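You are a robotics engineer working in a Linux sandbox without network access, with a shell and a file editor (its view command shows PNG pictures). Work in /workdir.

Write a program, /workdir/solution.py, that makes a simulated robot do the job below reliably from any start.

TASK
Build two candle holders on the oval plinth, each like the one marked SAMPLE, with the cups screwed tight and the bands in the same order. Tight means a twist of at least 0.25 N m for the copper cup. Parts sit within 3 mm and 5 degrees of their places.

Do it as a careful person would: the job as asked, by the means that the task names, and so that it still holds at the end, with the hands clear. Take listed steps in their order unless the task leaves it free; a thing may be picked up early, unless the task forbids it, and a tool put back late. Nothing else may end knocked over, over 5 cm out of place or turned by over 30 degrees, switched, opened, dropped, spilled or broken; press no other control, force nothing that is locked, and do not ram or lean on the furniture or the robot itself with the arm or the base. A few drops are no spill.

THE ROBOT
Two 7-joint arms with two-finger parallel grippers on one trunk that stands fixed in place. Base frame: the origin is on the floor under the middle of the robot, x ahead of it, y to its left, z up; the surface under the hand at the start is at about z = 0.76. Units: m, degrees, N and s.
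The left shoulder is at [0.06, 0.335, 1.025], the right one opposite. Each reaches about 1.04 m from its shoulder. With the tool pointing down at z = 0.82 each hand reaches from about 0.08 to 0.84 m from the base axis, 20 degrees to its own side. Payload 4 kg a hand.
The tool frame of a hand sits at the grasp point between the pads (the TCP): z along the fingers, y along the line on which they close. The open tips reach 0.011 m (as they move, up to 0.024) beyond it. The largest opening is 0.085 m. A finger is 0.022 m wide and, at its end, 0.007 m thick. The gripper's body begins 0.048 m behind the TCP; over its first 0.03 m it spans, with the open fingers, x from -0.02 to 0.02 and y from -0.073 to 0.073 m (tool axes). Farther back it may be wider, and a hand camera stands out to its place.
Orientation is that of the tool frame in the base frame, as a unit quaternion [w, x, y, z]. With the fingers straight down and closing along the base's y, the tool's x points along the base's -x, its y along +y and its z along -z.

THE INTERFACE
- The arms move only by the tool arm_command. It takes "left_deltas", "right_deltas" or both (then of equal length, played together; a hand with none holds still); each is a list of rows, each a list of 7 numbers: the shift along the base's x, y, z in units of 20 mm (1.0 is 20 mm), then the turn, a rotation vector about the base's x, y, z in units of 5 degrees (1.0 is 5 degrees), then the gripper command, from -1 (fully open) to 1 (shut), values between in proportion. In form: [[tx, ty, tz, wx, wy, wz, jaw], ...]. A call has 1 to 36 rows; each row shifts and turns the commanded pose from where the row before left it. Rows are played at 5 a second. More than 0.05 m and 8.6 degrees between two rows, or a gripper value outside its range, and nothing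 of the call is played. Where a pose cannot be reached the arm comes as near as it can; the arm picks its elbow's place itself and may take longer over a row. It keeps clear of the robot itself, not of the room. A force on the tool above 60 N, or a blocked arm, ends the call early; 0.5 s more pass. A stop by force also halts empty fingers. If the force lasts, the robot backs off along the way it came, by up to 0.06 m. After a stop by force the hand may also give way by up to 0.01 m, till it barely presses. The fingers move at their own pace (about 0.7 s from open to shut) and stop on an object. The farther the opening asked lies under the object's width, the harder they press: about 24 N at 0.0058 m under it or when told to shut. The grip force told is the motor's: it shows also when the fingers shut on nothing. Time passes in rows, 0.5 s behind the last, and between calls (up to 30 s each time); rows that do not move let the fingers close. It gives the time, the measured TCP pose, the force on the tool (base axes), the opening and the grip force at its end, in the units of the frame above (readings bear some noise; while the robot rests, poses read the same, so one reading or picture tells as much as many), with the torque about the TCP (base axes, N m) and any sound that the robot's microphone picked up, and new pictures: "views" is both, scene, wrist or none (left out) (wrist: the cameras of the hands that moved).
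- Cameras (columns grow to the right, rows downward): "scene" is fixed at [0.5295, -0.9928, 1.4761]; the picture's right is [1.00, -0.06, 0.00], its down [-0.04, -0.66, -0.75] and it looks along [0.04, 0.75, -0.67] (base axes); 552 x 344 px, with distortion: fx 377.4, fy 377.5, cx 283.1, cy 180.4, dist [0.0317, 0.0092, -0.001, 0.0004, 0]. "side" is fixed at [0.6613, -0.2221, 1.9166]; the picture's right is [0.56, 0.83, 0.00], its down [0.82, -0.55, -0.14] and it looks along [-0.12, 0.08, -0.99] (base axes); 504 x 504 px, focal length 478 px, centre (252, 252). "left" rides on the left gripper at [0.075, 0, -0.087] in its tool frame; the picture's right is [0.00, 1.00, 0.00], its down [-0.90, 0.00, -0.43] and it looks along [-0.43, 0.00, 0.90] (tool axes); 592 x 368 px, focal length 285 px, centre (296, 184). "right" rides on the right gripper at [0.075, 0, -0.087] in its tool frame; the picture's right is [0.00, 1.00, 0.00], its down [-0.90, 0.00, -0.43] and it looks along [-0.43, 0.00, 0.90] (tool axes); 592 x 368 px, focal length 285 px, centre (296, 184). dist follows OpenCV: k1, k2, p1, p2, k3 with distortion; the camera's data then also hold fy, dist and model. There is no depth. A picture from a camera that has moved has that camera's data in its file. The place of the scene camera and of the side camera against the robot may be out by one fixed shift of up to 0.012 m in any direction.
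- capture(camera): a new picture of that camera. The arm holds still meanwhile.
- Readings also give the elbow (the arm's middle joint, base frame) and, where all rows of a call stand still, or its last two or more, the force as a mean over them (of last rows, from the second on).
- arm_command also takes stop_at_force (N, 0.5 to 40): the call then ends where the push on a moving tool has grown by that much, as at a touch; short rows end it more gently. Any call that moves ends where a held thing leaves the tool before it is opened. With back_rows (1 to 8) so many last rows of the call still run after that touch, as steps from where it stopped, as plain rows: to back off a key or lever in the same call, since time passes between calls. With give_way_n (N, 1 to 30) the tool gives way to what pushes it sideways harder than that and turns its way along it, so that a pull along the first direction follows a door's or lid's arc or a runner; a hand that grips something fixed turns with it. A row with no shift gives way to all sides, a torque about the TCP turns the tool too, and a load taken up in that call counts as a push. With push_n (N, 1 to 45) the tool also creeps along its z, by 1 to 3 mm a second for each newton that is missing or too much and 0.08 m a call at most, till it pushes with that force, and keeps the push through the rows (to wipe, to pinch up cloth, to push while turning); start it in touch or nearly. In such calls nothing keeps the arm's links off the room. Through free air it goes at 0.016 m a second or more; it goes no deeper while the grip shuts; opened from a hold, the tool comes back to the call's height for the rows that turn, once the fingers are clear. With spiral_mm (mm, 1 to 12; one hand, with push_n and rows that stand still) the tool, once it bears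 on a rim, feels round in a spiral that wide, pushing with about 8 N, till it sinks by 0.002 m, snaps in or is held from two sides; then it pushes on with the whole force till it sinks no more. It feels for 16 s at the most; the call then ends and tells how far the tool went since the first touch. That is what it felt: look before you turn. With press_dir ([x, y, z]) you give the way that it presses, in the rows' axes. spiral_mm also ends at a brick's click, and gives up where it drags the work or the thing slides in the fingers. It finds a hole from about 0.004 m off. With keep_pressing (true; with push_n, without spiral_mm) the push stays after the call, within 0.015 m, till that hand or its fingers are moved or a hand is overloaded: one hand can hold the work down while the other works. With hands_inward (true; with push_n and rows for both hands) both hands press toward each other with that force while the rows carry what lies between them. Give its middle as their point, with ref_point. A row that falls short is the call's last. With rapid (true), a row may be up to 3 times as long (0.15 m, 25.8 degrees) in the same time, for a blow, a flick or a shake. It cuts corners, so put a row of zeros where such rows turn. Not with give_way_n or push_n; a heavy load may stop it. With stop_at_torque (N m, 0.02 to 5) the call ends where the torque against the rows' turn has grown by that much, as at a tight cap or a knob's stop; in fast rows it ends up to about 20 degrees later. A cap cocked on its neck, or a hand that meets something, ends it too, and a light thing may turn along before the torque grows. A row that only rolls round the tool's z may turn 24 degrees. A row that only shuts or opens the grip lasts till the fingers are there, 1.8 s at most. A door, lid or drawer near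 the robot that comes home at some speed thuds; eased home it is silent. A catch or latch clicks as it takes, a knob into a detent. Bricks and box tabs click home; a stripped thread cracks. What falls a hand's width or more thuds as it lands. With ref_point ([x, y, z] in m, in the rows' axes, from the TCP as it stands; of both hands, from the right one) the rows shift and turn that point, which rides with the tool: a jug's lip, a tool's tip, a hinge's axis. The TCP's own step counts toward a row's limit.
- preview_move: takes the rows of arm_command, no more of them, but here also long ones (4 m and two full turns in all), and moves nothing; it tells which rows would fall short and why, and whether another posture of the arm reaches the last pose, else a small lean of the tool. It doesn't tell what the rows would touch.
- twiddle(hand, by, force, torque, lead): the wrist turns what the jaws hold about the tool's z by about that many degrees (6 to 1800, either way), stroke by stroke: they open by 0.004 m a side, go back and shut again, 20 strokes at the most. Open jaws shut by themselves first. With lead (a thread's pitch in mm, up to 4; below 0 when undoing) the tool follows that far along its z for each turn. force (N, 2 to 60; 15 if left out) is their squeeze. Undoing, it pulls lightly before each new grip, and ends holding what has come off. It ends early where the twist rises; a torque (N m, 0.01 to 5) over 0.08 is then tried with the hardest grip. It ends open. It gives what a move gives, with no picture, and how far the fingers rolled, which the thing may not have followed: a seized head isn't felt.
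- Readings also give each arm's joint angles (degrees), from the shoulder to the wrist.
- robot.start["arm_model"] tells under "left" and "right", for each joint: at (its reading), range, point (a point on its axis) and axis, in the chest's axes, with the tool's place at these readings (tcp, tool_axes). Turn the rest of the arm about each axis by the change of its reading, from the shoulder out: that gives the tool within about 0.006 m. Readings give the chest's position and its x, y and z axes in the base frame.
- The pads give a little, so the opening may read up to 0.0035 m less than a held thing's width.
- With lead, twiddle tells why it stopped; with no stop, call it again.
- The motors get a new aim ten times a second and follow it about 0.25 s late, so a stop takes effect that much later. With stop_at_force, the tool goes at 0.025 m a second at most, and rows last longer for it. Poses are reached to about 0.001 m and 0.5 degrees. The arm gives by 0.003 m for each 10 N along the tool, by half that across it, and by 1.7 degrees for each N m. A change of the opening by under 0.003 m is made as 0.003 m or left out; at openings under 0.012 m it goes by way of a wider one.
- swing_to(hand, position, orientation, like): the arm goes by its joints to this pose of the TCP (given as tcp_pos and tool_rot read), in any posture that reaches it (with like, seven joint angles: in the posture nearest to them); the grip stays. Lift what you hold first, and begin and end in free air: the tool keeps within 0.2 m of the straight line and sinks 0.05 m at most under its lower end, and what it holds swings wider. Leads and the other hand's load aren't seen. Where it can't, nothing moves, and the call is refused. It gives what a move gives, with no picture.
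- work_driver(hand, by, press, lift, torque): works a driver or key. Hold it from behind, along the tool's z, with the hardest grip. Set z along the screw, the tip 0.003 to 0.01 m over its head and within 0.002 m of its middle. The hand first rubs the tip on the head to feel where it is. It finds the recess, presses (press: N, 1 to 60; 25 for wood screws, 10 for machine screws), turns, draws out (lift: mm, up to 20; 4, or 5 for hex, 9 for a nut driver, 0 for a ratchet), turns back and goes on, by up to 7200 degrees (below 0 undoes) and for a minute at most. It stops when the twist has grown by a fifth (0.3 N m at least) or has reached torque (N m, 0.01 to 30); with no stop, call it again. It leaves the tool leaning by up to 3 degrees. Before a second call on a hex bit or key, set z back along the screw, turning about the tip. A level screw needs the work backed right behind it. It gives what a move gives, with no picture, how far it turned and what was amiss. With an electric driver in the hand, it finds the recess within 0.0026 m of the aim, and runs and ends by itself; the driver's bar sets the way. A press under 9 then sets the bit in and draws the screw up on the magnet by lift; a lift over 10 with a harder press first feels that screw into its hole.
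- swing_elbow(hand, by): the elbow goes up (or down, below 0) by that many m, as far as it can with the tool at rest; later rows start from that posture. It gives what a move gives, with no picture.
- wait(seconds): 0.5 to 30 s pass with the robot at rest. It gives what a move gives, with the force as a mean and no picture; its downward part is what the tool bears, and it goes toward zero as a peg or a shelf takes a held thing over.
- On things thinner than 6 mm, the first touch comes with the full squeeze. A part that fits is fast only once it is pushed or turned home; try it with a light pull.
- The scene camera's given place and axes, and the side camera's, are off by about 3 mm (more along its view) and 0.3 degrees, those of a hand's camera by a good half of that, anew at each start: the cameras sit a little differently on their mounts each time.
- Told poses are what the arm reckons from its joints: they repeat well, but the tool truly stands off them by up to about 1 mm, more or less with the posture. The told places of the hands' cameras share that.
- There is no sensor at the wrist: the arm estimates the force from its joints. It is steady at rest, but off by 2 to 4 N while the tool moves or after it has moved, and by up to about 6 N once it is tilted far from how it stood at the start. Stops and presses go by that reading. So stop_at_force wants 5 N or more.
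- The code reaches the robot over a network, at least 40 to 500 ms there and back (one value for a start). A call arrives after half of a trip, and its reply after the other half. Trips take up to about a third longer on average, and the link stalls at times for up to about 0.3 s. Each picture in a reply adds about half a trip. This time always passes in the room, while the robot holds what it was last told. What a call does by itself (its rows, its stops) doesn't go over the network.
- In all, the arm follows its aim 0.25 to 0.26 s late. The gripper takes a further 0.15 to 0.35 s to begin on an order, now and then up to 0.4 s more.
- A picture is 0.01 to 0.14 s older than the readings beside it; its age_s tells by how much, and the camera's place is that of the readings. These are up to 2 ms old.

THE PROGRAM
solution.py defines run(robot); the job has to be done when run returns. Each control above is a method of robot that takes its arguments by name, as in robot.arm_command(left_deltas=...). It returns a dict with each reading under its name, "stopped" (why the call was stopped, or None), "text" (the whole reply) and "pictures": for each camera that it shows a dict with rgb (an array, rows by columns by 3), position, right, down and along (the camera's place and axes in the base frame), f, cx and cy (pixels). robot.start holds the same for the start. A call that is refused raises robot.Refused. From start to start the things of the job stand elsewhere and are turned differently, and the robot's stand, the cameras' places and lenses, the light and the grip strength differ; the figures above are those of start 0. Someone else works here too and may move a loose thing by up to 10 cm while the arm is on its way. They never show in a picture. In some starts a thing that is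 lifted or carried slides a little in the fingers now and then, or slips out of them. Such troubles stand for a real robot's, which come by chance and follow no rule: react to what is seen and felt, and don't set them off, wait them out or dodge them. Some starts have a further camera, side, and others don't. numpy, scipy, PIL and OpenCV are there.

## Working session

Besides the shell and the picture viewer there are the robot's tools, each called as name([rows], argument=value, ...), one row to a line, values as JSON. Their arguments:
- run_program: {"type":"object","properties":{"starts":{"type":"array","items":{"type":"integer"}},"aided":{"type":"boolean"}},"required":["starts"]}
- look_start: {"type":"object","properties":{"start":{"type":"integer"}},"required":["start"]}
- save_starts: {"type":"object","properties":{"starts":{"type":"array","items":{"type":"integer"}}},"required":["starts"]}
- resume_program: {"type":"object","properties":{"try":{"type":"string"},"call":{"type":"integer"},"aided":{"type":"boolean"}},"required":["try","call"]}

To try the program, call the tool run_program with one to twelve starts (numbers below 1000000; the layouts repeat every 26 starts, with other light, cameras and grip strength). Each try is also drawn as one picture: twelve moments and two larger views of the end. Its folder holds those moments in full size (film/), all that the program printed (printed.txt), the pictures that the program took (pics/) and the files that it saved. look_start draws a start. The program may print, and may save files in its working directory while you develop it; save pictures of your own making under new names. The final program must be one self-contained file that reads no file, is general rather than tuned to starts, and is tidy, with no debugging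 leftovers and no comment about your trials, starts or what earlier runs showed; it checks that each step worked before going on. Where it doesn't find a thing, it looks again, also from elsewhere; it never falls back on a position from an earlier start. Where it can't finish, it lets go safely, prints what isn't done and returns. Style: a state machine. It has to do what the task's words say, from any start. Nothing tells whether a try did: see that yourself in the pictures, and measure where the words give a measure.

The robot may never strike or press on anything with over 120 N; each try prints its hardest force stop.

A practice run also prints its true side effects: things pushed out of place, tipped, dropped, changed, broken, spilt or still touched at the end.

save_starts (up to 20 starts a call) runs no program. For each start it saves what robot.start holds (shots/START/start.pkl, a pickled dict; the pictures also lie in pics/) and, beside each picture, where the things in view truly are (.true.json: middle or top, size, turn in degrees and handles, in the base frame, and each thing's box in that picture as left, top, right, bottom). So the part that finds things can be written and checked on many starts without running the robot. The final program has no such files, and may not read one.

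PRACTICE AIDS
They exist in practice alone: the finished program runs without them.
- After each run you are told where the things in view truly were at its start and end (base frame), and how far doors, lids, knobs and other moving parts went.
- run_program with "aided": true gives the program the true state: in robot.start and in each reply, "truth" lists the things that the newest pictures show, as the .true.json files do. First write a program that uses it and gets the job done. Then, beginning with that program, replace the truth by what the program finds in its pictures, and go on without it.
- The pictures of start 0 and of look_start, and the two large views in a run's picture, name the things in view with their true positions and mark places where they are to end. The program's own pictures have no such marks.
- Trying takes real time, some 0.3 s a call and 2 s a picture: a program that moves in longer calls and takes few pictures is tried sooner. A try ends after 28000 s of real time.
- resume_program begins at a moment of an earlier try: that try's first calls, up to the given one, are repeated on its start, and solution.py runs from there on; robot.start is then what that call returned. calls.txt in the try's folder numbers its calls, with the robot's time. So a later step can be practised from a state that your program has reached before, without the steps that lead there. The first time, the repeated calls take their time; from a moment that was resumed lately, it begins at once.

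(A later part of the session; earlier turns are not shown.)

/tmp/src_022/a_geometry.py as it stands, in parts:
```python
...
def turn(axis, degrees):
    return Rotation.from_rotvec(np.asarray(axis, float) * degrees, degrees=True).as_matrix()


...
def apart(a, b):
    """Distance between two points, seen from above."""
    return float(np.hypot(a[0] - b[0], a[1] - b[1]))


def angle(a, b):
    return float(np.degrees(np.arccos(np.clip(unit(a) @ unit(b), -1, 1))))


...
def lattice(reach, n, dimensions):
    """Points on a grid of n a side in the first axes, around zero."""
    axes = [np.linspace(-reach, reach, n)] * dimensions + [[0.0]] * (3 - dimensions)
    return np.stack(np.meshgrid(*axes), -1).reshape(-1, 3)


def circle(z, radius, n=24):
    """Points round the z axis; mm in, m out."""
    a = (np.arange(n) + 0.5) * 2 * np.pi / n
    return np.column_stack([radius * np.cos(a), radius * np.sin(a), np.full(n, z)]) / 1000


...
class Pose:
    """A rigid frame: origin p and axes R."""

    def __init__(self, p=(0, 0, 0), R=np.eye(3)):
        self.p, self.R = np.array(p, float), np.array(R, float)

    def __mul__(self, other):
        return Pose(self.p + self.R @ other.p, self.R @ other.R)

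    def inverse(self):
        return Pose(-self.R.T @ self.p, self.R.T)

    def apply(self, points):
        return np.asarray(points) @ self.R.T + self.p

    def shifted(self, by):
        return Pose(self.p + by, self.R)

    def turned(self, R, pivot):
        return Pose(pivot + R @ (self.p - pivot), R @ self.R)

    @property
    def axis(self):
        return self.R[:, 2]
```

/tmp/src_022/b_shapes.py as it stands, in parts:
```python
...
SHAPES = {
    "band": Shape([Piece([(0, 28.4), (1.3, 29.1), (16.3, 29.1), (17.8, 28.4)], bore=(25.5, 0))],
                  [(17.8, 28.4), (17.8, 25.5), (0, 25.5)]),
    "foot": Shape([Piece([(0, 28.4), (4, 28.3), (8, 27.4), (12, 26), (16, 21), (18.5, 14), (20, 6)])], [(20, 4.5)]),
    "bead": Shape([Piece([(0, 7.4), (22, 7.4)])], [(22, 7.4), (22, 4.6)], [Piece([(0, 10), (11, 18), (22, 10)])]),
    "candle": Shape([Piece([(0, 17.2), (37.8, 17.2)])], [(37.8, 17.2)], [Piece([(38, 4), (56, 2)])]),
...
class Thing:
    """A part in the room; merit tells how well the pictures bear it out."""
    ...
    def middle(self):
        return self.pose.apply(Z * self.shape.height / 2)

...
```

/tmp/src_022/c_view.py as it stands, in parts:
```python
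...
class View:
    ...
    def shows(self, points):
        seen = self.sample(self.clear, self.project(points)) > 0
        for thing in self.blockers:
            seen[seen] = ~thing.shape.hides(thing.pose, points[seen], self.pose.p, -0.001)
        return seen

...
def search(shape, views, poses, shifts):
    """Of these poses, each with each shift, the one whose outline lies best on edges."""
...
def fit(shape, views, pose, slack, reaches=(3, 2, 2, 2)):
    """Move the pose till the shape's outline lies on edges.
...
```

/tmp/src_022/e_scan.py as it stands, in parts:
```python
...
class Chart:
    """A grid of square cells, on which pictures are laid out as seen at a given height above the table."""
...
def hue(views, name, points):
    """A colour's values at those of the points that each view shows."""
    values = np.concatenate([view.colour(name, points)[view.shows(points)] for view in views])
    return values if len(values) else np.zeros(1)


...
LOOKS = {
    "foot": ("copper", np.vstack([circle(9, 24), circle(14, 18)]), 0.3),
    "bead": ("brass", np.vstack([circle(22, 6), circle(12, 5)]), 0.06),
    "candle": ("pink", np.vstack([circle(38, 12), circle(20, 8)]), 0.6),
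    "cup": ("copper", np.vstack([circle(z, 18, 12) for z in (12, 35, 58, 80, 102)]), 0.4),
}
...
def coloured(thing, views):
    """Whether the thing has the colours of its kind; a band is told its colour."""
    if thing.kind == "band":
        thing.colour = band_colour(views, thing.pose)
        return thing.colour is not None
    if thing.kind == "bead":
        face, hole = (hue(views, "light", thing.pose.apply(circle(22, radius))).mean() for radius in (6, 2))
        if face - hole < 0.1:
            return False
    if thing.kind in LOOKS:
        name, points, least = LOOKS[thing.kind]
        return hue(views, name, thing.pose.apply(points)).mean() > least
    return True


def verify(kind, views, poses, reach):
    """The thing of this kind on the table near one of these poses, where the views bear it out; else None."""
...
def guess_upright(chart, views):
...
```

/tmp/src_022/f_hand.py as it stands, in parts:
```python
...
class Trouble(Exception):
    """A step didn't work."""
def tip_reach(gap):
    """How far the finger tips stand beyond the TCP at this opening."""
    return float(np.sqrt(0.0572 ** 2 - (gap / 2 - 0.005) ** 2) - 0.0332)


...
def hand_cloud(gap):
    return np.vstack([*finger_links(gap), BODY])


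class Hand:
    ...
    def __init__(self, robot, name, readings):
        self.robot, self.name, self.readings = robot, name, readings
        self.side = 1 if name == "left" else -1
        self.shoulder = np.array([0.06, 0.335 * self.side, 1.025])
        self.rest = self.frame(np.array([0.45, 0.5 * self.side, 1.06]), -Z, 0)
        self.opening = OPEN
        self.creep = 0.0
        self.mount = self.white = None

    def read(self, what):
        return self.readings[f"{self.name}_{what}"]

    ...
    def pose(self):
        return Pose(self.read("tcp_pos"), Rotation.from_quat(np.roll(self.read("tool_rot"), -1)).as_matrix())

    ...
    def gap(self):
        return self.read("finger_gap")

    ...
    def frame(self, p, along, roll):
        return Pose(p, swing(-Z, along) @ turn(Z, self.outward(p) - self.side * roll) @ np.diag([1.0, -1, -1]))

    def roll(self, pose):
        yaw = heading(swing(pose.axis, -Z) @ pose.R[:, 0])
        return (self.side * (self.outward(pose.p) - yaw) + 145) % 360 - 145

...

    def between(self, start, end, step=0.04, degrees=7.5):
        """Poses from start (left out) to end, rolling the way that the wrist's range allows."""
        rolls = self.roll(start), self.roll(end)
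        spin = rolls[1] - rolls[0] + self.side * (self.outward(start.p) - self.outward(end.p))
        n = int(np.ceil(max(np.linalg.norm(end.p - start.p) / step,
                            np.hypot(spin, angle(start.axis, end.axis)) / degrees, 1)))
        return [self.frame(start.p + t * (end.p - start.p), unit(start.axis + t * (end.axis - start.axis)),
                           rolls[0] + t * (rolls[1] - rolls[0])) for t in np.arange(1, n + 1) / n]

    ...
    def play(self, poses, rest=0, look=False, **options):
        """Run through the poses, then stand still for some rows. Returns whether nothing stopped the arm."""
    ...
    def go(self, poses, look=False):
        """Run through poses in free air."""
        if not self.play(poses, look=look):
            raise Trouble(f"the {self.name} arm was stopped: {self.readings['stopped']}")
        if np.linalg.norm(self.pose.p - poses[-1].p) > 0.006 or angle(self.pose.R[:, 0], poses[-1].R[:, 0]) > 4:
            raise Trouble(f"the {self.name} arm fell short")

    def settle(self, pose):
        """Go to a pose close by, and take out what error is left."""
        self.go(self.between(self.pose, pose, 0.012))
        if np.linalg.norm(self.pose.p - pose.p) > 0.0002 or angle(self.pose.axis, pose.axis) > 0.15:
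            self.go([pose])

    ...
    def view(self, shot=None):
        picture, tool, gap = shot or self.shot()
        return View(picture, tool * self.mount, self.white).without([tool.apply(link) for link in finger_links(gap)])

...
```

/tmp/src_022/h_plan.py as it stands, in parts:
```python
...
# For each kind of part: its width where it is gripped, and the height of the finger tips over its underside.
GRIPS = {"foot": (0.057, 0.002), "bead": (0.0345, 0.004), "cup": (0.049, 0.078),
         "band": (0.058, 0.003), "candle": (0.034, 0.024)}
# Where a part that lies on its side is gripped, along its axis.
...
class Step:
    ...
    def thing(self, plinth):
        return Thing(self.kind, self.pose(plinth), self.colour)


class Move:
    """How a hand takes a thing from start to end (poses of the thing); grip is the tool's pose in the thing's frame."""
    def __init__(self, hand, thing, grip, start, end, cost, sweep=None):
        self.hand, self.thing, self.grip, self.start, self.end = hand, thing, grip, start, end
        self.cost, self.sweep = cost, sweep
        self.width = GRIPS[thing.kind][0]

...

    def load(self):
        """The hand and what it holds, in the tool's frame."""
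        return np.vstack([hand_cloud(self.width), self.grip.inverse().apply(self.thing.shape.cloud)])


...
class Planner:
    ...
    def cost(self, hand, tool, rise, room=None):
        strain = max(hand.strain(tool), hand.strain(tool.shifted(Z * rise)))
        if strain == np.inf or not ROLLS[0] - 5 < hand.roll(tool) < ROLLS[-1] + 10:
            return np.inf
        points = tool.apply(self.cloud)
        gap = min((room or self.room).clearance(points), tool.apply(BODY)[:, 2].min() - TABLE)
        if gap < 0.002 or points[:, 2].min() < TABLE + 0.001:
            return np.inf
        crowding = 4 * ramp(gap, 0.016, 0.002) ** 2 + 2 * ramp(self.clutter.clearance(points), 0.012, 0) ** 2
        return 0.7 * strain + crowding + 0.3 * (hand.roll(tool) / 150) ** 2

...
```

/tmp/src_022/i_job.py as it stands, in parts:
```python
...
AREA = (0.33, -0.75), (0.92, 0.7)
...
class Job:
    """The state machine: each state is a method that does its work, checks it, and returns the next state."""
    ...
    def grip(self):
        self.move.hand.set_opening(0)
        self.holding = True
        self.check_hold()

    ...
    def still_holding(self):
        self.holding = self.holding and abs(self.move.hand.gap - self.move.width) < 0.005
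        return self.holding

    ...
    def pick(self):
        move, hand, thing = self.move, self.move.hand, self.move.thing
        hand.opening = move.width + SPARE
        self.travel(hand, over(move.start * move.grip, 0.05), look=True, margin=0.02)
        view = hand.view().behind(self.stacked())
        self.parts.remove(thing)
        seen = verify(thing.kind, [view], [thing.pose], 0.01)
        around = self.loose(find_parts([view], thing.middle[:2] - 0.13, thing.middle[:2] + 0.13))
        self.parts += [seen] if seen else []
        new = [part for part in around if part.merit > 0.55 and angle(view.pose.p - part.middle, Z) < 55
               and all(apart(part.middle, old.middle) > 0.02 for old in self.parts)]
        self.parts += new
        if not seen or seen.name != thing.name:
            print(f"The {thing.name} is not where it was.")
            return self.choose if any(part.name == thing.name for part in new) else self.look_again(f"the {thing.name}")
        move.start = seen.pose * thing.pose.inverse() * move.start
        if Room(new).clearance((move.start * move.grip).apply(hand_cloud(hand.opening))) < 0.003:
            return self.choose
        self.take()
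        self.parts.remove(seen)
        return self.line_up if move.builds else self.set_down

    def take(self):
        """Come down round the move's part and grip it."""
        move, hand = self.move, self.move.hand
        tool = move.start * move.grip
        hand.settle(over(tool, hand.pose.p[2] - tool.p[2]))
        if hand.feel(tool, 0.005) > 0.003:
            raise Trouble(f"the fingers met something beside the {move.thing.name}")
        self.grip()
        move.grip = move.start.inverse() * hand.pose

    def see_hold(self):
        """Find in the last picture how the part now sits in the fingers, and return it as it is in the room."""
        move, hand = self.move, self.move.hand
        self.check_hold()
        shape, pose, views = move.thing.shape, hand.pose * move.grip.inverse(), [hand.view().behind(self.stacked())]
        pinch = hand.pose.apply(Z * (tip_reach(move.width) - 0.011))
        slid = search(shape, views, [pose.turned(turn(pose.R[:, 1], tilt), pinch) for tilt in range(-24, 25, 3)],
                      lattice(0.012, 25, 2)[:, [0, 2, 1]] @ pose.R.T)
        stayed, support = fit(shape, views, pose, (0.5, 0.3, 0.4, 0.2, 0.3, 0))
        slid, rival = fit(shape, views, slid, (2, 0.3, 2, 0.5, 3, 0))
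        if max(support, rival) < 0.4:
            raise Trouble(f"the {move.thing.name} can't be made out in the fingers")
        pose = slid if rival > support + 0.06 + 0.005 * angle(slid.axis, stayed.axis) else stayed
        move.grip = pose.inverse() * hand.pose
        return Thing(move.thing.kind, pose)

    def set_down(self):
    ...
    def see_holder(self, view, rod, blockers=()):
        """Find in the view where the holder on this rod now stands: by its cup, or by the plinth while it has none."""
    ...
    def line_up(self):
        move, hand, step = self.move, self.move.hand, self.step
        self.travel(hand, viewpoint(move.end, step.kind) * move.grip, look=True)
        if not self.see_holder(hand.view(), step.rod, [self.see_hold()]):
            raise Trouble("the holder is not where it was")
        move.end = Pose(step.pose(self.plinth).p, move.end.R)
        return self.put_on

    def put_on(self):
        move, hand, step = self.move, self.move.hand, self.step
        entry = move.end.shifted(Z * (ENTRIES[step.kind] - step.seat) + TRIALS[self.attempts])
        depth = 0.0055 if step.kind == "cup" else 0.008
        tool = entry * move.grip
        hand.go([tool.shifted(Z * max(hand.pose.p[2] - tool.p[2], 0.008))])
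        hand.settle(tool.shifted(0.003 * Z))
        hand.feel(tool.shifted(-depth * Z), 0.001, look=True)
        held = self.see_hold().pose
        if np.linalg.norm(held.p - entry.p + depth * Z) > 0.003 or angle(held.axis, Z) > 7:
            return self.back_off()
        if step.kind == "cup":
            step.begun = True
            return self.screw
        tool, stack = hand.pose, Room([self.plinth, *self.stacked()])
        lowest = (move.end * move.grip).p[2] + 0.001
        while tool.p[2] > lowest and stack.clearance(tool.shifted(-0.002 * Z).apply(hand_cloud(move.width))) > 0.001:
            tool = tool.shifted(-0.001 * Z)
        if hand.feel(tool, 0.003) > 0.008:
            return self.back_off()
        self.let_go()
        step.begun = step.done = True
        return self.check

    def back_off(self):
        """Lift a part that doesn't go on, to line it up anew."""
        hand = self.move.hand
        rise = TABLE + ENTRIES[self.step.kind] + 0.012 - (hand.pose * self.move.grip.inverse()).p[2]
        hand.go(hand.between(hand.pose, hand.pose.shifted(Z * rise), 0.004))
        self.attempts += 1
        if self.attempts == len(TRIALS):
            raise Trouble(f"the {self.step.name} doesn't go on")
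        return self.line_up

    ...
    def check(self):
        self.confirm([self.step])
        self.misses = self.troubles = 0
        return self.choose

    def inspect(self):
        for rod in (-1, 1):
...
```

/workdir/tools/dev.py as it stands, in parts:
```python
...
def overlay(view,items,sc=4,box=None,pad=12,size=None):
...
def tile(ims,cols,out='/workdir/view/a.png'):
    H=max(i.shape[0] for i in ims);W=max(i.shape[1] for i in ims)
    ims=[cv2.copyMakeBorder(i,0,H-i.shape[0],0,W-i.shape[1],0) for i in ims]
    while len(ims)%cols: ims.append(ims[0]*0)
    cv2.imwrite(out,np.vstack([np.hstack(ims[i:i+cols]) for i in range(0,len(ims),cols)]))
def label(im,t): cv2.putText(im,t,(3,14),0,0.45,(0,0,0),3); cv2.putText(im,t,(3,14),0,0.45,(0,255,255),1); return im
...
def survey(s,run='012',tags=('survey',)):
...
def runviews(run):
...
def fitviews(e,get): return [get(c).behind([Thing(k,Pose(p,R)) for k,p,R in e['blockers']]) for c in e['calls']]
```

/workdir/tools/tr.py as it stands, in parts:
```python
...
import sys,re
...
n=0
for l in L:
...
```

```bash
cd /workdir; cat > /tmp/h2.py <<'E'
exec(open('/workdir/tools/dev.py').read())
ims=[]
for run,call in [('022_start30',150),('022_start60',88),('022_start42',85),('017_start1',220),('022_start42',240),('017_start1',109)]:
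    L,get=runviews(run)
    e=[e for e in L if e['what']=='fit' and e['who']=='see_hold' and e['calls'][0]==call][0]
    views=fitviews(e,get); shape=SHAPES[e['kind']]; pose=Pose(*e['start']); v=views[0]
    pinch=v.tool.apply(Z*(tip_reach(GRIPS[e['kind']][0])-0.011))
    print(run,call,'tool tilt %.0f'%angle(v.tool.axis,-Z))
    tr=[t for x in L if x['what']=='truth' and x['call']==call for t in x['truth'] if apart(t['centre'],pose.p)<0.03]
    print('  truth',[(t['name'],t['centre'],t['tilt']) for t in tr],' expected middle',pose.apply(Z*shape.height/2))
    a=search(shape,views,[pose],np.outer(np.arange(-0.028,0.002,0.0005),Z))
    b=search(shape,views,[pose.turned(turn(pose.R[:,1],t),pinch) for t in range(-24,25,3)],(lattice(0.018,37,2)[:,[0,2,1]]-0.008*Z)@pose.R.T)
    for p,sl in ((a,(0.7,0.3,1,0.2,0.7,0)),(b,(2,0.3,2,0.5,3,0))):
        p,s=fit(shape,views,p,sl)
        print('  ',np.round((p.p-pose.p)@pose.R*1000,1),'tilt %.1f'%angle(p.axis,pose.axis),'sup %.2f'%s,'middle',p.apply(Z*shape.height/2))
        ims.append(label(overlay(v,[(shape,p)],size=290,pad=14),f"{run[-2:]} #{call} {s:.2f}"))
tile(ims,6)
E
python3 /tmp/h2.py
```

```text
022_start30 150 tool tilt 25
  truth [('oval plinth', [0.691, 0.033, 0.794], 0), ('copper cup', [0.698, 0.055, 0.884], 4)]  expected middle [0.7024 0.0523 0.899 ]
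   [ 0.6  0.2 -0.9] tilt 0.4 sup 0.48 middle [0.7027 0.0524 0.8981]
   [ -1.4   1.7 -14.9] tilt 3.5 sup 0.84 middle [0.6984 0.0548 0.884 ]
022_start60 88 tool tilt 0
  truth [('copper cup', [0.562, 0.162, 0.887], 2)]  expected middle [0.5554 0.1625 0.8995]
   [  0.4  -0.1 -22. ] tilt 0.6 sup 0.58 middle [0.5552 0.1623 0.8775]
   [  0.9  -0.1 -16. ] tilt 0.7 sup 0.66 middle [0.5569 0.1619 0.8835]
022_start42 85 tool tilt 15
  truth [('pink flameless candle', [0.592, 0.03, 0.796], 1)]  expected middle [0.5923 0.0287 0.7939]
   [ 0.8  0.3 -5. ] tilt 0.0 sup 0.92 middle [0.5928 0.0294 0.7889]
   [-10.6  -0.  -10.3] tilt 14.4 sup 0.82 middle [0.5875 0.0254 0.7831]
017_start1 220 tool tilt 60
  truth []  expected middle [ 0.6086 -0.3438  0.8313]
   [ -0.2   0.4 -10.5] tilt 0.1 sup 0.59 middle [ 0.608  -0.3435  0.8208]
   [36.2 -0.2 -9.7] tilt 17.8 sup 0.59 middle [ 0.6251 -0.3345  0.8189]
022_start42 240 tool tilt 32
  truth []  expected middle [ 0.5732 -0.3055  0.8   ]
   [ 2.2  0.1 -0.8] tilt 1.0 sup 0.67 middle [ 0.5732 -0.3046  0.7988]
   [ 7.1 -0.3  0. ] tilt 4.2 sup 0.72 middle [ 0.573  -0.3052  0.797 ]
017_start1 109 tool tilt 0
  truth [('copper cup', [0.601, -0.057, 0.897], 0)]  expected middle [ 0.6012 -0.0585  0.8998]
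   [-0.4  0.4 -3.4] tilt 0.4 sup 0.81 middle [ 0.6011 -0.0582  0.8964]
   [-0.4  0.4 -3.4] tilt 0.4 sup 0.81 middle [ 0.6011 -0.0582  0.8964]
```

View /workdir/view/a.png

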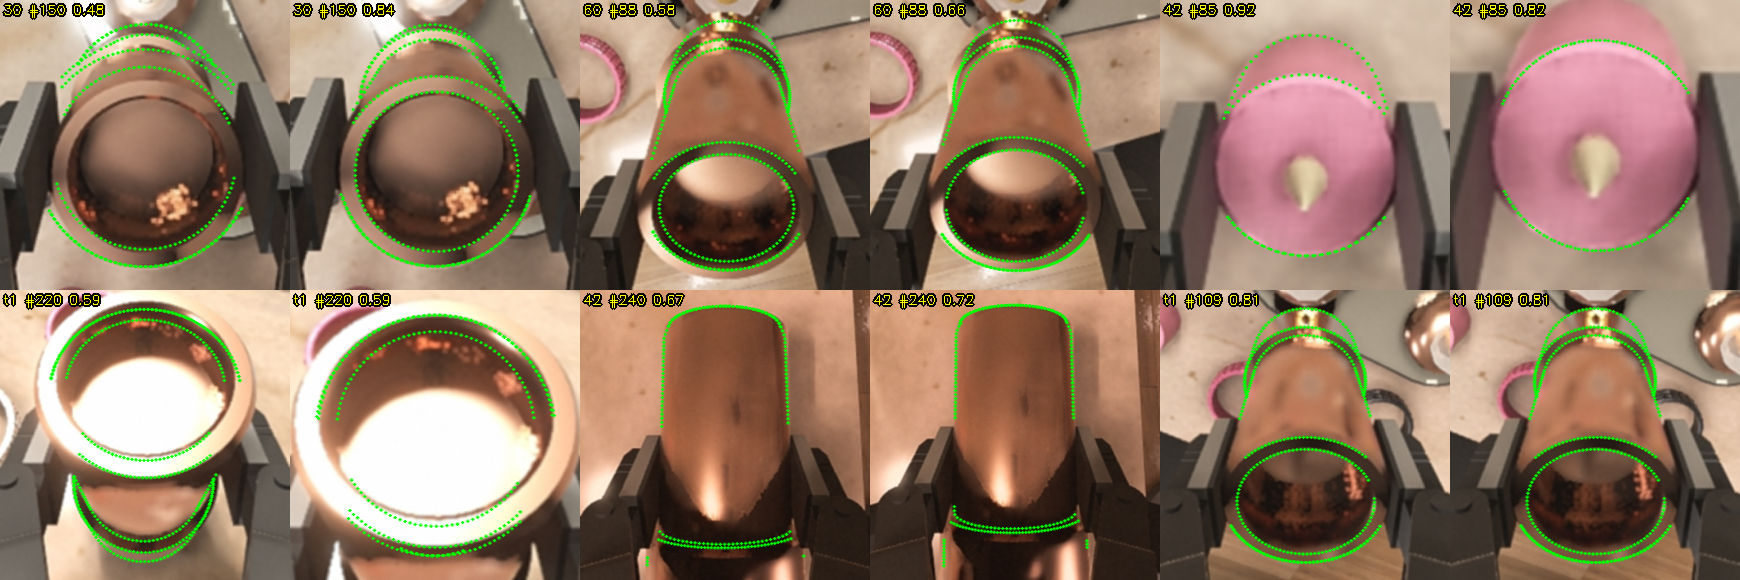

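```bash
cd /workdir; nproc; cat > /tmp/h3.py <<'E'
exec(open('/workdir/tools/dev.py').read())
import time
from multiprocessing import Pool
cv2.setNumThreads(1)
NAME={'cup':'copper cup','foot':'foot','bead':'bead','band':'band','candle':'candle'}
def job(run):
    L,get=runviews(run); out=[]
    st={e['call']:e['state'] for e in L if e['what']=='view'}
    F=[e for e in L if e['what']=='fit' and e['who']=='see_hold']
    for e in F[::2]:
        call=e['calls'][0]
        views=fitviews(e,get); shape=SHAPES[e['kind']]; pose=Pose(*e['start']); v=views[0]
        pinch=v.tool.apply(Z*(tip_reach(GRIPS[e['kind']][0])-0.011))
        tr=[t for x in L if x['what']=='truth' and x['call']==call for t in x['truth'] if NAME[e['kind']] in t['name'] and np.linalg.norm(t['centre']-pose.apply(Z*shape.height/2))<0.025]
        t0=time.process_time()
        H=[('stay',0,*fit(shape,views,pose,(0.5,0.3,0.4,0.2,0.3,0)))]
        for nm,tilts in (('v',[0]),('s',[-6,-3,3,6]),('l',[-24,-20,-16,-12,-9,9,12,16,20,24])):
            for drop in (0,0.008,0.016):
                p=search(shape,views,[pose.turned(turn(pose.R[:,1],t),pinch).shifted(-drop*Z) for t in tilts],lattice(0.008,17,2)[:,[0,2,1]]@pose.R.T)
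                H.append((nm,drop,*fit(shape,views,p,(2,0.3,2,0.5,3,0) if nm!='v' else (1.5,0.3,1.5,0.3,1,0))))
        out.append(dict(run=run,call=call,state=st[call],kind=e['kind'],pose=(pose.p,pose.R),truth=tr[:1],H=[(a,b,p.p,p.R,s) for a,b,p,s in H],cpu=time.process_time()-t0,tool=angle(v.tool.axis,-Z)))
    return out
runs='017_start1 017_start2 018_start32 018_start37 018_start41 018_start46 022_start29 022_start30 022_start33 022_start42 022_start49 022_start60'.split()
with Pool(4) as P: R=sum(P.map(job,runs,1),[])
pickle.dump(R,open('/tmp/holds.pkl','wb')); print(len(R),np.mean([r['cpu'] for r in R]))
E
time OMP_NUM_THREADS=1 python3 /tmp/h3.py
```

```text
2
398 1.070873358788945
real	3m52.522s
user	6m57.661s
sys	0m18.328s
```

```bash
cd /workdir; ls -la /tmp/holds.pkl; cat > /tmp/h4.py <<'E'
exec(open('/workdir/tools/dev.py').read())
R=pickle.load(open('/tmp/holds.pkl','rb'))
import collections
def mid(k,p,Rm): return p+Rm[:,2]*SHAPES[k].height/2
for bonus,tp,dp,use in [(0.06,0.005,0,'vsl'),(0.1,0.005,0,'vsl'),(0.1,0.01,0,'vsl'),(0.1,0.01,4,'vsl'),(0.1,0.01,0,'vs'),(0.15,0.01,0,'vsl'),(9,0,0,'')]:
    E=collections.defaultdict(list); bad=[]
    for r in R:
        if not r['truth']: continue
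        p0,R0=r['pose']; k=r['kind']
        def sc(h): return h[4]+bonus if h[0]=='stay' else h[4]-tp*angle(h[3][:,2],R0[:,2])-dp*np.linalg.norm(h[2]-p0) if h[0] in use else -9
        h=max(r['H'],key=sc); t=r['truth'][0]
        c=np.array(t['centre']); m=mid(k,h[2],h[3])
        if k=='candle': c=c-h[3][:,2]*0.007
        d=(m-c)*1000; E[k].append([np.hypot(*d[:2]),abs(d[2]),abs(angle(h[3][:,2],Z)-t['tilt'])])
        if np.hypot(*d[:2])>2.6 or abs(d[2])>3: bad.append((r['run'][-2:],r['call'],k,h[0],np.round(d,0).tolist(),round(h[4],2)))
    print(bonus,tp,dp,use,{k:np.percentile(v,95,axis=0).round(1).tolist() for k,v in E.items()},len(bad))
    if (bonus,tp,dp,use)==(0.1,0.01,0,'vsl'): print(bad)
E
python3 /tmp/h4.py
```

```text
-rw-r--r-- 1 agent agent 895076 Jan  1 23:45 /tmp/holds.pkl
0.06 0.005 0 vsl {'foot': [1.2, 2.5, 3.5], 'bead': [1.2, 2.9, 0.8], 'candle': [1.4, 2.7, 0.7], 'cup': [3.5, 1.7, 3.6], 'band': [7.3, 17.6, 0.6]} 53
0.1 0.005 0 vsl {'foot': [1.2, 2.2, 3.5], 'bead': [1.2, 2.5, 0.8], 'candle': [1.4, 2.7, 0.7], 'cup': [3.5, 1.7, 3.6], 'band': [5.8, 16.5, 0.6]} 42
0.1 0.01 0 vsl {'foot': [1.2, 2.2, 3.5], 'bead': [1.2, 2.5, 0.8], 'candle': [1.4, 2.7, 0.6], 'cup': [3.5, 1.7, 3.6], 'band': [5.8, 16.5, 0.6]} 42
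[('t1', 209, 'band', 'v', [-6.0, -4.0, -17.0], 0.81), ('t2', 26, 'foot', 'stay', [0.0, -1.0, 3.0], 0.74), ('t2', 233, 'band', 'v', [-4.0, -2.0, -17.0], 0.8), ('t2', 431, 'band', 's', [-7.0, -2.0, -17.0], 0.79), ('32', 217, 'band', 'v', [-7.0, -4.0, -16.0], 0.77), ('32', 392, 'band', 'v', [-7.0, -2.0, -17.0], 0.78), ('37', 205, 'band', 'v', [-7.0, -3.0, -18.0], 0.76), ('37', 258, 'band', 's', [-6.0, -4.0, -18.0], 0.73), ('41', 306, 'band', 's', [-3.0, 2.0, -18.0], 0.82), ('41', 529, 'band', 'v', [-6.0, -1.0, -16.0], 0.77), ('29', 362, 'candle', 'stay', [-3.0, -0.0, -1.0], 0.79), ('30', 157, 'cup', 'stay', [-3.0, 1.0, -1.0], 0.82), ('30', 161, 'cup', 'stay', [-3.0, 2.0, -1.0], 0.79), ('30', 163, 'cup', 'stay', [-3.0, 2.0, -1.0], 0.83), ('30', 169, 'cup', 'stay', [-3.0, 2.0, -1.0], 0.87), ('30', 174, 'cup', 'stay', [-3.0, 2.0, -1.0], 0.86), ('30', 181, 'cup', 'stay', [-3.0, 1.0, -1.0], 0.86), ('30', 183, 'cup', 'stay', [-3.0, 2.0, -1.0], 0.86), ('30', 188, 'cup', 'stay', [-3.0, 2.0, -1.0], 0.86), ('30', 190, 'cup', 'stay', [-3.0, 2.0, -1.0], 0.85), ('30', 194, 'cup', 'stay', [-3.0, 1.0, -1.0], 0.84), ('42', 240, 'cup', 'stay', [1.0, -0.0, -3.0], 0.64), ('42', 340, 'band', 'v', [-3.0, 3.0, -18.0], 0.84), ('42', 389, 'band', 'v', [-6.0, -3.0, -15.0], 0.82), ('49', 57, 'bead', 'v', [-1.0, -0.0, -3.0], 0.9), ('49', 76, 'bead', 'stay', [-2.0, -1.0, -3.0], 0.87), ('49', 247, 'band', 'v', [-7.0, -4.0, -19.0], 0.79), ('49', 398, 'candle', 'stay', [-1.0, 0.0, -3.0], 0.86), ('60', 88, 'cup', 'v', [-3.0, -0.0, -2.0], 0.68), ('60', 93, 'cup', 'stay', [2.0, -3.0, 1.0], 0.64), ('60', 95, 'cup', 'stay', [2.0, -2.0, 1.0], 0.61), ('60', 100, 'cup', 'stay', [2.0, -2.0, 1.0], 0.65), ('60', 102, 'cup', 'stay', [2.0, -3.0, 1.0], 0.63), ('60', 107, 'cup', 'stay', [3.0, -2.0, 1.0], 0.63), ('60',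 109, 'cup', 'stay', [2.0, -2.0, 1.0], 0.63), ('60', 114, 'cup', 'stay', [2.0, -3.0, 1.0], 0.62), ('60', 116, 'cup', 'stay', [2.0, -2.0, 1.0], 0.64), ('60', 121, 'cup', 'stay', [2.0, -2.0, 1.0], 0.62), ('60', 123, 'cup', 'stay', [2.0, -3.0, 2.0], 0.63), ('60', 128, 'cup', 'stay', [2.0, -3.0, 1.0], 0.64), ('60', 130, 'cup', 'stay', [2.0, -2.0, 1.0], 0.61), ('60', 135, 'cup', 'stay', [2.0, -3.0, 1.0], 0.63)]
0.1 0.01 4 vsl {'foot': [1.2, 2.0, 3.5], 'bead': [1.2, 1.2, 0.8], 'candle': [1.4, 2.7, 0.6], 'cup': [3.5, 1.7, 3.6], 'band': [1.4, 1.5, 0.6]} 30
0.1 0.01 0 vs {'foot': [1.2, 2.2, 3.5], 'bead': [1.2, 2.5, 0.8], 'candle': [1.4, 2.7, 0.6], 'cup': [3.5, 1.7, 3.6], 'band': [5.8, 16.5, 0.6]} 42
0.15 0.01 0 vsl {'foot': [1.2, 2.0, 3.4], 'bead': [1.2, 1.1, 0.8], 'candle': [1.4, 2.7, 0.6], 'cup': [3.5, 1.7, 3.6], 'band': [1.4, 1.6, 0.6]} 31
9 0 0  {'foot': [1.3, 2.0, 3.0], 'bead': [1.2, 1.2, 0.8], 'candle': [1.6, 2.8, 0.6], 'cup': [3.6, 3.3, 3.8], 'band': [1.4, 1.5, 0.6]} 33
```

```bash
cd /workdir; python3 tools/tr.py 022_start30 347 356 200; cat runs/022_start30/printed.txt | cut -c1-150; for r in 29 42 49 60; do grep -h tight runs/022_start$r/printed.txt; done
```

```text
 #347 t=937 l n=1 p [.7422 .0394 .9193] F [.4 -4.1 .0] T [.38 -.11 -.16] gap .064 q [33 53 10 51 9 58 -43] 
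 #348 t=938 l n=1 p [.7425 .0387 .9192] F [-.9 -.9 .2] T [.26 -.22 -.14] gap .0636 q [34 53 10 51 9 58 -44] 
 #349 t=940 l n=1 p [.7428 .0333 .922] F [1.4 -6.9 .0] T [.26 -.21 .01] gap .0488 q [34 53 10 51 9 57 -44] 
 #350 t=941 l n=5 {P: 11 } p [.7438 .0339 .9193] F [2.3 -5.6 8.7] T [.38 -.17 .26] gap .0488 q [31 51 6 57 9 51 -34] 
 #351 t=943 l n=1 p [.7437 .0338 .9192] F [.6 -1.7 -1.6] T [.43 -.08 -.05] gap .0632 q [31 51 6 57 9 51 -34] 
== check ('cup' -1)
 #352 t=945 l n=7 p [.7412 .0383 .961] F [.7 -.4 -1.4] T [.25 .02 .03] gap .0632 q [30 49 6 52 9 58 -32] 
!! check Trouble('the left arm fell short')
== recover ('cup' -1)
 #353 t=946 l n=1 p [.7412 .0383 .961] F [.6 -.5 -1.4] T [.26 .01 .02] gap .0632 q [30 49 6 52 9 58 -32] 
 #354 t=948 l n=5 p [.7414 .0382 .9914] F [.8 -2.2 1.3] T [.54 .12 -.07] gap .0632 q [30 48 6 48 9 63 -32] 
 #355 t=955 l n=34 p [.4498 .5006 1.0602] F [-.1 .3 -1.6] T [.18 -.09 -.11] gap .0632 q [-16 16 10 85 -3 80 4] 
== survey ('cup' -1)
 #356 t=957 l n=1 p [.45 .5005 1.0601] F [.0 .3 -1.6] T [.18 -.08 -.1] gap .0852 q [-16 16 10 85 -3 80 4] 
The sample's bands, from below: ['silver', 'black', 'pink', 'silver']
line_up: the left arm was stopped: stopped in row 7 (left hand): the held thing left the tool; the commanded pose is now the measured one
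The bead is not where it was.
The bead is not where it was.
The bead is not where it was.
put_on: the cup doesn't go on
The cup is tight after 1539 degrees, with a twist of 0.38 N m.
check: the left arm fell short
The silver band is not where it was.
Can't find a bead that can be taken.
left: ['bead'] 7 troubles 0
The cup is tight after 1481 degrees, with a twist of 0.38 N m.
The cup is tight after 1480 degrees, with a twist of 0.40 N m.
The cup is tight after 1478 degrees, with a twist of 0.45 N m.
The cup is tight after 1488 degrees, with a twist of 0.55 N m.
The cup is tight after 1477 degrees, with a twist of 0.52 N m.
The cup is tight after 1467 degrees, with a twist of 0.51 N m.
The cup is tight after 1471 degrees, with a twist of 0.61 N m.
The cup is tight after 1468 degrees, with a twist of 0.58 N m.
```

```bash
cd /workdir; cat > tools/dettest.py <<'E'
# dettest.py kind runs... : candidates of a kind in the first survey of each run vs truth
exec(open('/workdir/tools/dev.py').read())
from multiprocessing import Pool
cv2.setNumThreads(1)
def first_survey(run):
    if run.startswith('012'): return survey(int(run.split('start')[1]))
    L,get=runviews(run); calls=[]
    for e in L:
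        if e['what']=='view':
            if e['state']!='survey': break
            if Pose(*e['cam']).axis[2]<-0.98: calls.append(e['call'])
    T={}
    for e in L:
        if e['what']=='truth' and e['call']<=max(calls):
            for t in e['truth']: T[(t['name'],tuple(np.round(t['centre'],2)))]=t
    return [get(c) for c in calls],list(T.values())
def job(run):
    V,T=first_survey(run); out=[]
    for kind,poses,reach in guess_upright(Chart(*AREA,0.0015),V):
        if kind!='bead': continue
        global coloured
        keep=coloured; coloured=lambda t,v:True
        t=verify(kind,V,poses,reach); coloured=keep
        if t:
            vs=[v for v in V if v.shows(t.pose.apply(t.shape.cloud)).mean()>0.3]
            face,hole=(hue(vs,'light',t.pose.apply(circle(22,r))).mean() for r in (6,2))
            true=any('bead' in x['name'] and apart(x['centre'],t.middle)<0.006 for x in T)
            near=[x['name'][:9] for x in T if apart(x['centre'],t.middle)<0.06]
            out.append((run,true,round(t.merit,2),round(float(face-hole),2),round(float(hue(vs,'brass',t.pose.apply(LOOKS['bead'][1])).mean()),2),np.round(t.middle[:2],2).tolist(),near[:2]))
    return out
if __name__=='__main__':
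    with Pool(2) as P:
        R=sum(P.map(job,sys.argv[1:],1),[])
    print('true',sorted([r[2:5] for r in R if r[1]]))
    for r in R:
        if not r[1] and r[4]>0.05: print(r)
E
ls runs | grep 012; time OMP_NUM_THREADS=1 python3 tools/dettest.py $(ls runs | grep 012) 017_start1 017_start2 018_start{32,37,41,46} 022_start{29,30,33,42,49,60}
```

```text
012_start1
012_start13
012_start17
012_start19
012_start2
012_start21
012_start24
012_start4
true [(0.46, 0.45, 0.76), (0.53, 0.53, 0.65), (0.54, 0.53, 0.64), (0.55, 0.49, 0.3), (0.55, 0.59, 0.68), (0.55, 0.62, 0.82), (0.56, 0.37, 0.7), (0.56, 0.52, 0.78), (0.57, 0.32, 0.45), (0.57, 0.47, 0.66), (0.57, 0.54, 0.45), (0.57, 0.61, 0.25), (0.57, 0.64, 0.8), (0.58, 0.54, 0.5), (0.6, 0.44, 0.66), (0.6, 0.69, 0.54), (0.61, 0.48, 0.73), (0.62, 0.4, 0.53), (0.62, 0.44, 0.73), (0.62, 0.57, 0.49), (0.62, 0.82, 0.85), (0.63, 0.54, 0.57), (0.63, 0.56, 0.45), (0.63, 0.56, 0.71), (0.63, 0.59, 0.55), (0.63, 0.65, 0.82), (0.63, 0.73, 0.49), (0.63, 0.85, 0.52), (0.64, 0.54, 0.68), (0.65, 0.3, 0.61), (0.65, 0.53, 0.72), (0.66, 0.65, 0.36), (0.66, 0.74, 0.54), (0.67, 0.61, 0.49), (0.68, 0.82, 0.83), (0.69, 0.56, 0.29), (0.7, 0.53, 0.57), (0.7, 0.83, 0.5), (0.79, 0.75, 0.27)]
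('012_start17', False, 0.48, 0.0, 0.88, [0.83, -0.37], [])
('012_start17', False, 0.42, -0.44, 0.97, [0.83, -0.39], [])
('012_start2', False, 0.46, -0.43, 1.0, [0.83, -0.38], [])
('017_start2', False, 0.53, -0.65, 0.97, [0.83, -0.39], [])
real	0m23.951s
user	0m43.585s
sys	0m2.042s
```

```bash
cd /workdir; python3 - <<'E'
import re
def sub(f,a,b):
    s=open(f).read(); assert s.count(a)==1,(f,a,s.count(a)); open(f,'w').write(s.replace(a,b))
sub('src/e_scan.py','''    if thing.kind == "bead":
        face, hole''','''    if thing.kind == "bead" and thing.merit < 0.65:
        face, hole''')
sub('src/h_plan.py','''GRIPS = {"foot": (0.057, 0.002), "bead": (0.0345, 0.004), "cup": (0.049, 0.078),
         "band": (0.058, 0.003), "candle": (0.034, 0.024)}''','''GRIPS = {"foot": (0.057, 0.001), "bead": (0.0345, 0.001), "cup": (0.049, 0.078),
         "band": (0.058, 0.0015), "candle": (0.034, 0.024)}''')
sub('src/f_hand.py','''        """Run through poses in free air."""
        if not self.play(poses, look=look):
            raise Trouble(f"the {self.name} arm was stopped: {self.readings['stopped']}")
        if np.linalg.norm(self.pose.p - poses[-1].p) > 0.006 or angle(self.pose.R[:, 0], poses[-1].R[:, 0]) > 4:
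            raise Trouble(f"the {self.name} arm fell short")
''','''        """Run through poses in free air."""
        for way in (poses, poses[-1:]):
            if not self.play(way, look=look):
                raise Trouble(f"the {self.name} arm was stopped: {self.readings['stopped']}")
            shift, spin = self.pose.gap(poses[-1])
            if shift < 0.005 and spin < 4:
                return
            if shift > 0.02 or spin > 10:
                break
        raise Trouble(f"the {self.name} arm fell short")
''')
sub('src/a_geometry.py','''    @property
    def axis(self):''','''    def gap(self, other):
        """The distance and the angle between the two poses."""
        spin = Rotation.from_matrix(self.R.T @ other.R).magnitude()
        return float(np.linalg.norm(self.p - other.p)), float(np.degrees(spin))

    @property
    def axis(self):''')
sub('src/f_hand.py','''        if np.linalg.norm(self.pose.p - pose.p) > 0.0002 or angle(self.pose.axis, pose.axis) > 0.15:
            self.go([pose])''','''        shift, spin = self.pose.gap(pose)
        if shift > 0.0002 or spin > 0.2:
            self.go([pose])''')
sub('src/i_job.py','''        slid = search(shape, views, [pose.turned(turn(pose.R[:, 1], tilt), pinch) for tilt in range(-24, 25, 3)],
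                      lattice(0.012, 25, 2)[:, [0, 2, 1]] @ pose.R.T)
        stayed, support = fit(shape, views, pose, (0.5, 0.3, 0.4, 0.2, 0.3, 0))
        slid, rival = fit(shape, views, slid, (2, 0.3, 2, 0.5, 3, 0))
        if max(support, rival) < 0.4:
            raise Trouble(f"the {move.thing.name} can't be made out in the fingers")
        pose = slid if rival > support + 0.06 + 0.005 * angle(slid.axis, stayed.axis) else stayed
        move.grip = pose.inverse() * hand.pose
        return Thing(move.thing.kind, pose)
''','''        found = [fit(shape, views, pose, (0.5, 0.3, 0.4, 0.2, 0.3, 0))]
        for drop in np.arange(0.002, shape.height / 4, 0.008):
            for tilts, slack in (([0], 1), (range(-24, 25, 3), 3)):
                guesses = [pose.turned(turn(pose.R[:, 1], tilt), pinch).shifted(-drop * Z) for tilt in tilts]
                guess = search(shape, views, guesses, lattice(0.008, 17, 2)[:, [0, 2, 1]] @ pose.R.T)
                slid, support = fit(shape, views, guess, (2, 0.3, 2, 0.5, slack, 0))
                found.append((slid, support - 0.07 - np.dot(slid.gap(pose), (4, 0.008))))
        pose, support = max(found, key=last_of)
        if support < 0.35:
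            raise Trouble(f"the {move.thing.name} can't be made out in the fingers")
        move.grip = pose.inverse() * hand.pose
        return Thing(move.thing.kind, pose)
''')
sub('src/i_job.py','''        move.grip = move.start.inverse() * hand.pose

''','''        move.grip = move.first_grip = move.start.inverse() * hand.pose

''')
sub('src/h_plan.py','''        self.cost, self.sweep = cost, sweep
''','''        self.cost, self.sweep, self.first_grip = cost, sweep, grip
''')
sub('src/h_plan.py','''    def load(self):
        """The hand and what it holds, in the tool's frame."""
        return np.vstack([hand_cloud(self.width), self.grip.inverse().apply(self.thing.shape.cloud)])
''','''    @property
    def slid(self):
        shift, spin = self.grip.gap(self.first_grip)
        return shift > 0.003 or spin > 3

    def load(self):
        """The hand and what it holds, with room for a slide, in the tool's frame."""
        cloud = self.thing.shape.cloud
        held = np.vstack([cloud, cloud - Z * self.thing.shape.height / 10])
        return np.vstack([hand_cloud(self.width), self.grip.inverse().apply(held)])
''')
sub('src/i_job.py','''        if not self.see_holder(hand.view(), step.rod, [self.see_hold()]):
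            raise Trouble("the holder is not where it was")
''','''        held = self.see_hold()
        if step.kind == "cup" and move.slid:
            print("The cup has slid in the fingers; it is put down and taken anew.")
            move.end = move.start
            return self.set_down
        if not self.see_holder(hand.view(), step.rod, [held]):
            raise Trouble("the holder is not where it was")
''')
E
grep -n "def gap" src/*.py
```

```text
src/a_geometry.py:83:    def gap(self, other):
src/f_hand.py:66:    def gap(self):
```

```bash
cd /workdir; python3 - <<'E'
def sub(f,a,b,n=1):
    s=open(f).read(); assert s.count(a)==n,(f,a,s.count(a)); open(f,'w').write(s.replace(a,b))
sub('src/a_geometry.py','def gap(self, other)','def distance(self, other)')
sub('src/f_hand.py','self.pose.gap(','self.pose.distance(',2)
sub('src/h_plan.py','self.grip.gap(','self.grip.distance(')
sub('src/i_job.py','slid.gap(','slid.distance(')
sub('src/f_hand.py','''        self.mount = self.white = None
''','''        self.mount = self.white = None
        self.mishaps = []
''')
sub('src/f_hand.py','''    def between(self, start''','''    def shuns(self, pose):
        """Whether something has lately gone wrong with the hand at about this pose."""
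        return any(shift < 0.1 and spin < 35 for shift, spin in map(pose.distance, self.mishaps))

    def between(self, start''')
sub('src/h_plan.py','''        return 0.7 * strain + crowding + 0.3 * (hand.roll(tool) / 150) ** 2''','''        return 0.7 * strain + crowding + 0.3 * (hand.roll(tool) / 150) ** 2 + 0.8 * hand.shuns(tool)''')
sub('src/i_job.py','''            print(f"The {thing.name} is not where it was.")
''','''            print(f"The {thing.name} is not where it was.")
            hand.mishaps.append(hand.pose)
''')
sub('src/i_job.py','''            hand = self.move.hand
            if self.still_holding()''','''            hand = self.move.hand
            hand.mishaps.append(hand.pose)
            if self.still_holding()''')
sub('src/i_job.py','''        self.misses = self.troubles = 0
        return self.choose''','''        self.misses = self.troubles = 0
        for hand in self.hands:
            hand.mishaps.clear()
        return self.choose''')
E
cat > /tmp/h5.py <<'E'
exec(open('/workdir/tools/dev.py').read())
import types,time
for run,call in [('022_start30',150),('022_start60',88),('022_start42',85),('017_start1',220),('017_start1',52),('018_start37',205),('022_start29',26),('022_start49',72)]:
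    L,get=runviews(run)
    e=[e for e in L if e['what']=='fit' and e['who']=='see_hold' and e['calls'][0]==call][0]
    v=fitviews(e,get)[0]; pose=Pose(*e['start'])
    hand=types.SimpleNamespace(pose=v.tool,view=lambda:types.SimpleNamespace(behind=lambda s:v))
    m=Move(hand,Thing(e['kind'],pose),pose.inverse()*v.tool,pose,pose,0)
    J=types.SimpleNamespace(move=m,check_hold=lambda:0,stacked=lambda:[])
    t0=time.time(); t=Job.see_hold(J)
    print(run,call,e['kind'],np.round((t.pose.p-pose.p)*1000,1),'%.1f'%angle(t.pose.axis,pose.axis),m.slid,'%.1fs'%(time.time()-t0))
E
python3 /tmp/h5.py; python3 tools/plantest.py 0 1 4 2>&1 | tail -5 | cut -c1-200; python3 tools/build.py dev
```

```text
022_start30 150 cup [ -7.    3.  -16.4] 0.3 True 1.6s
022_start60 88 cup [  4.2  -0.3 -14.7] 0.6 True 1.6s
022_start42 85 candle [ 0.7  0.9 -4.3] 0.2 True 0.1s
017_start1 220 cup [-0.4 -0.4 -6.5] 0.4 True 2.4s
017_start1 52 bead [-0.3 -0.3 -5.3] 0.3 True 0.1s
018_start37 205 band [-0.2 -0.4 -0.2] 0.1 False 0.4s
022_start29 26 foot [-0.1 -0.4  0.1] 3.1 True 0.1s
022_start49 72 bead [-1.3 -1.3 -2.8] 0.3 True 0.1s
1 n 19 cpu 1.8 r:foot t0 c2.0 | r:foot t15 c2.4 | r:bead t15 c0.4 | r:bead t0 c0.0 | r*:candle t0 c3.0 | r*:cup t60 c0.7 | r:cup t0 c0.5 sw285 | r:silver band t0 c0.0 | r:silver band t0 c0.0 | l:black
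1636 lines
```

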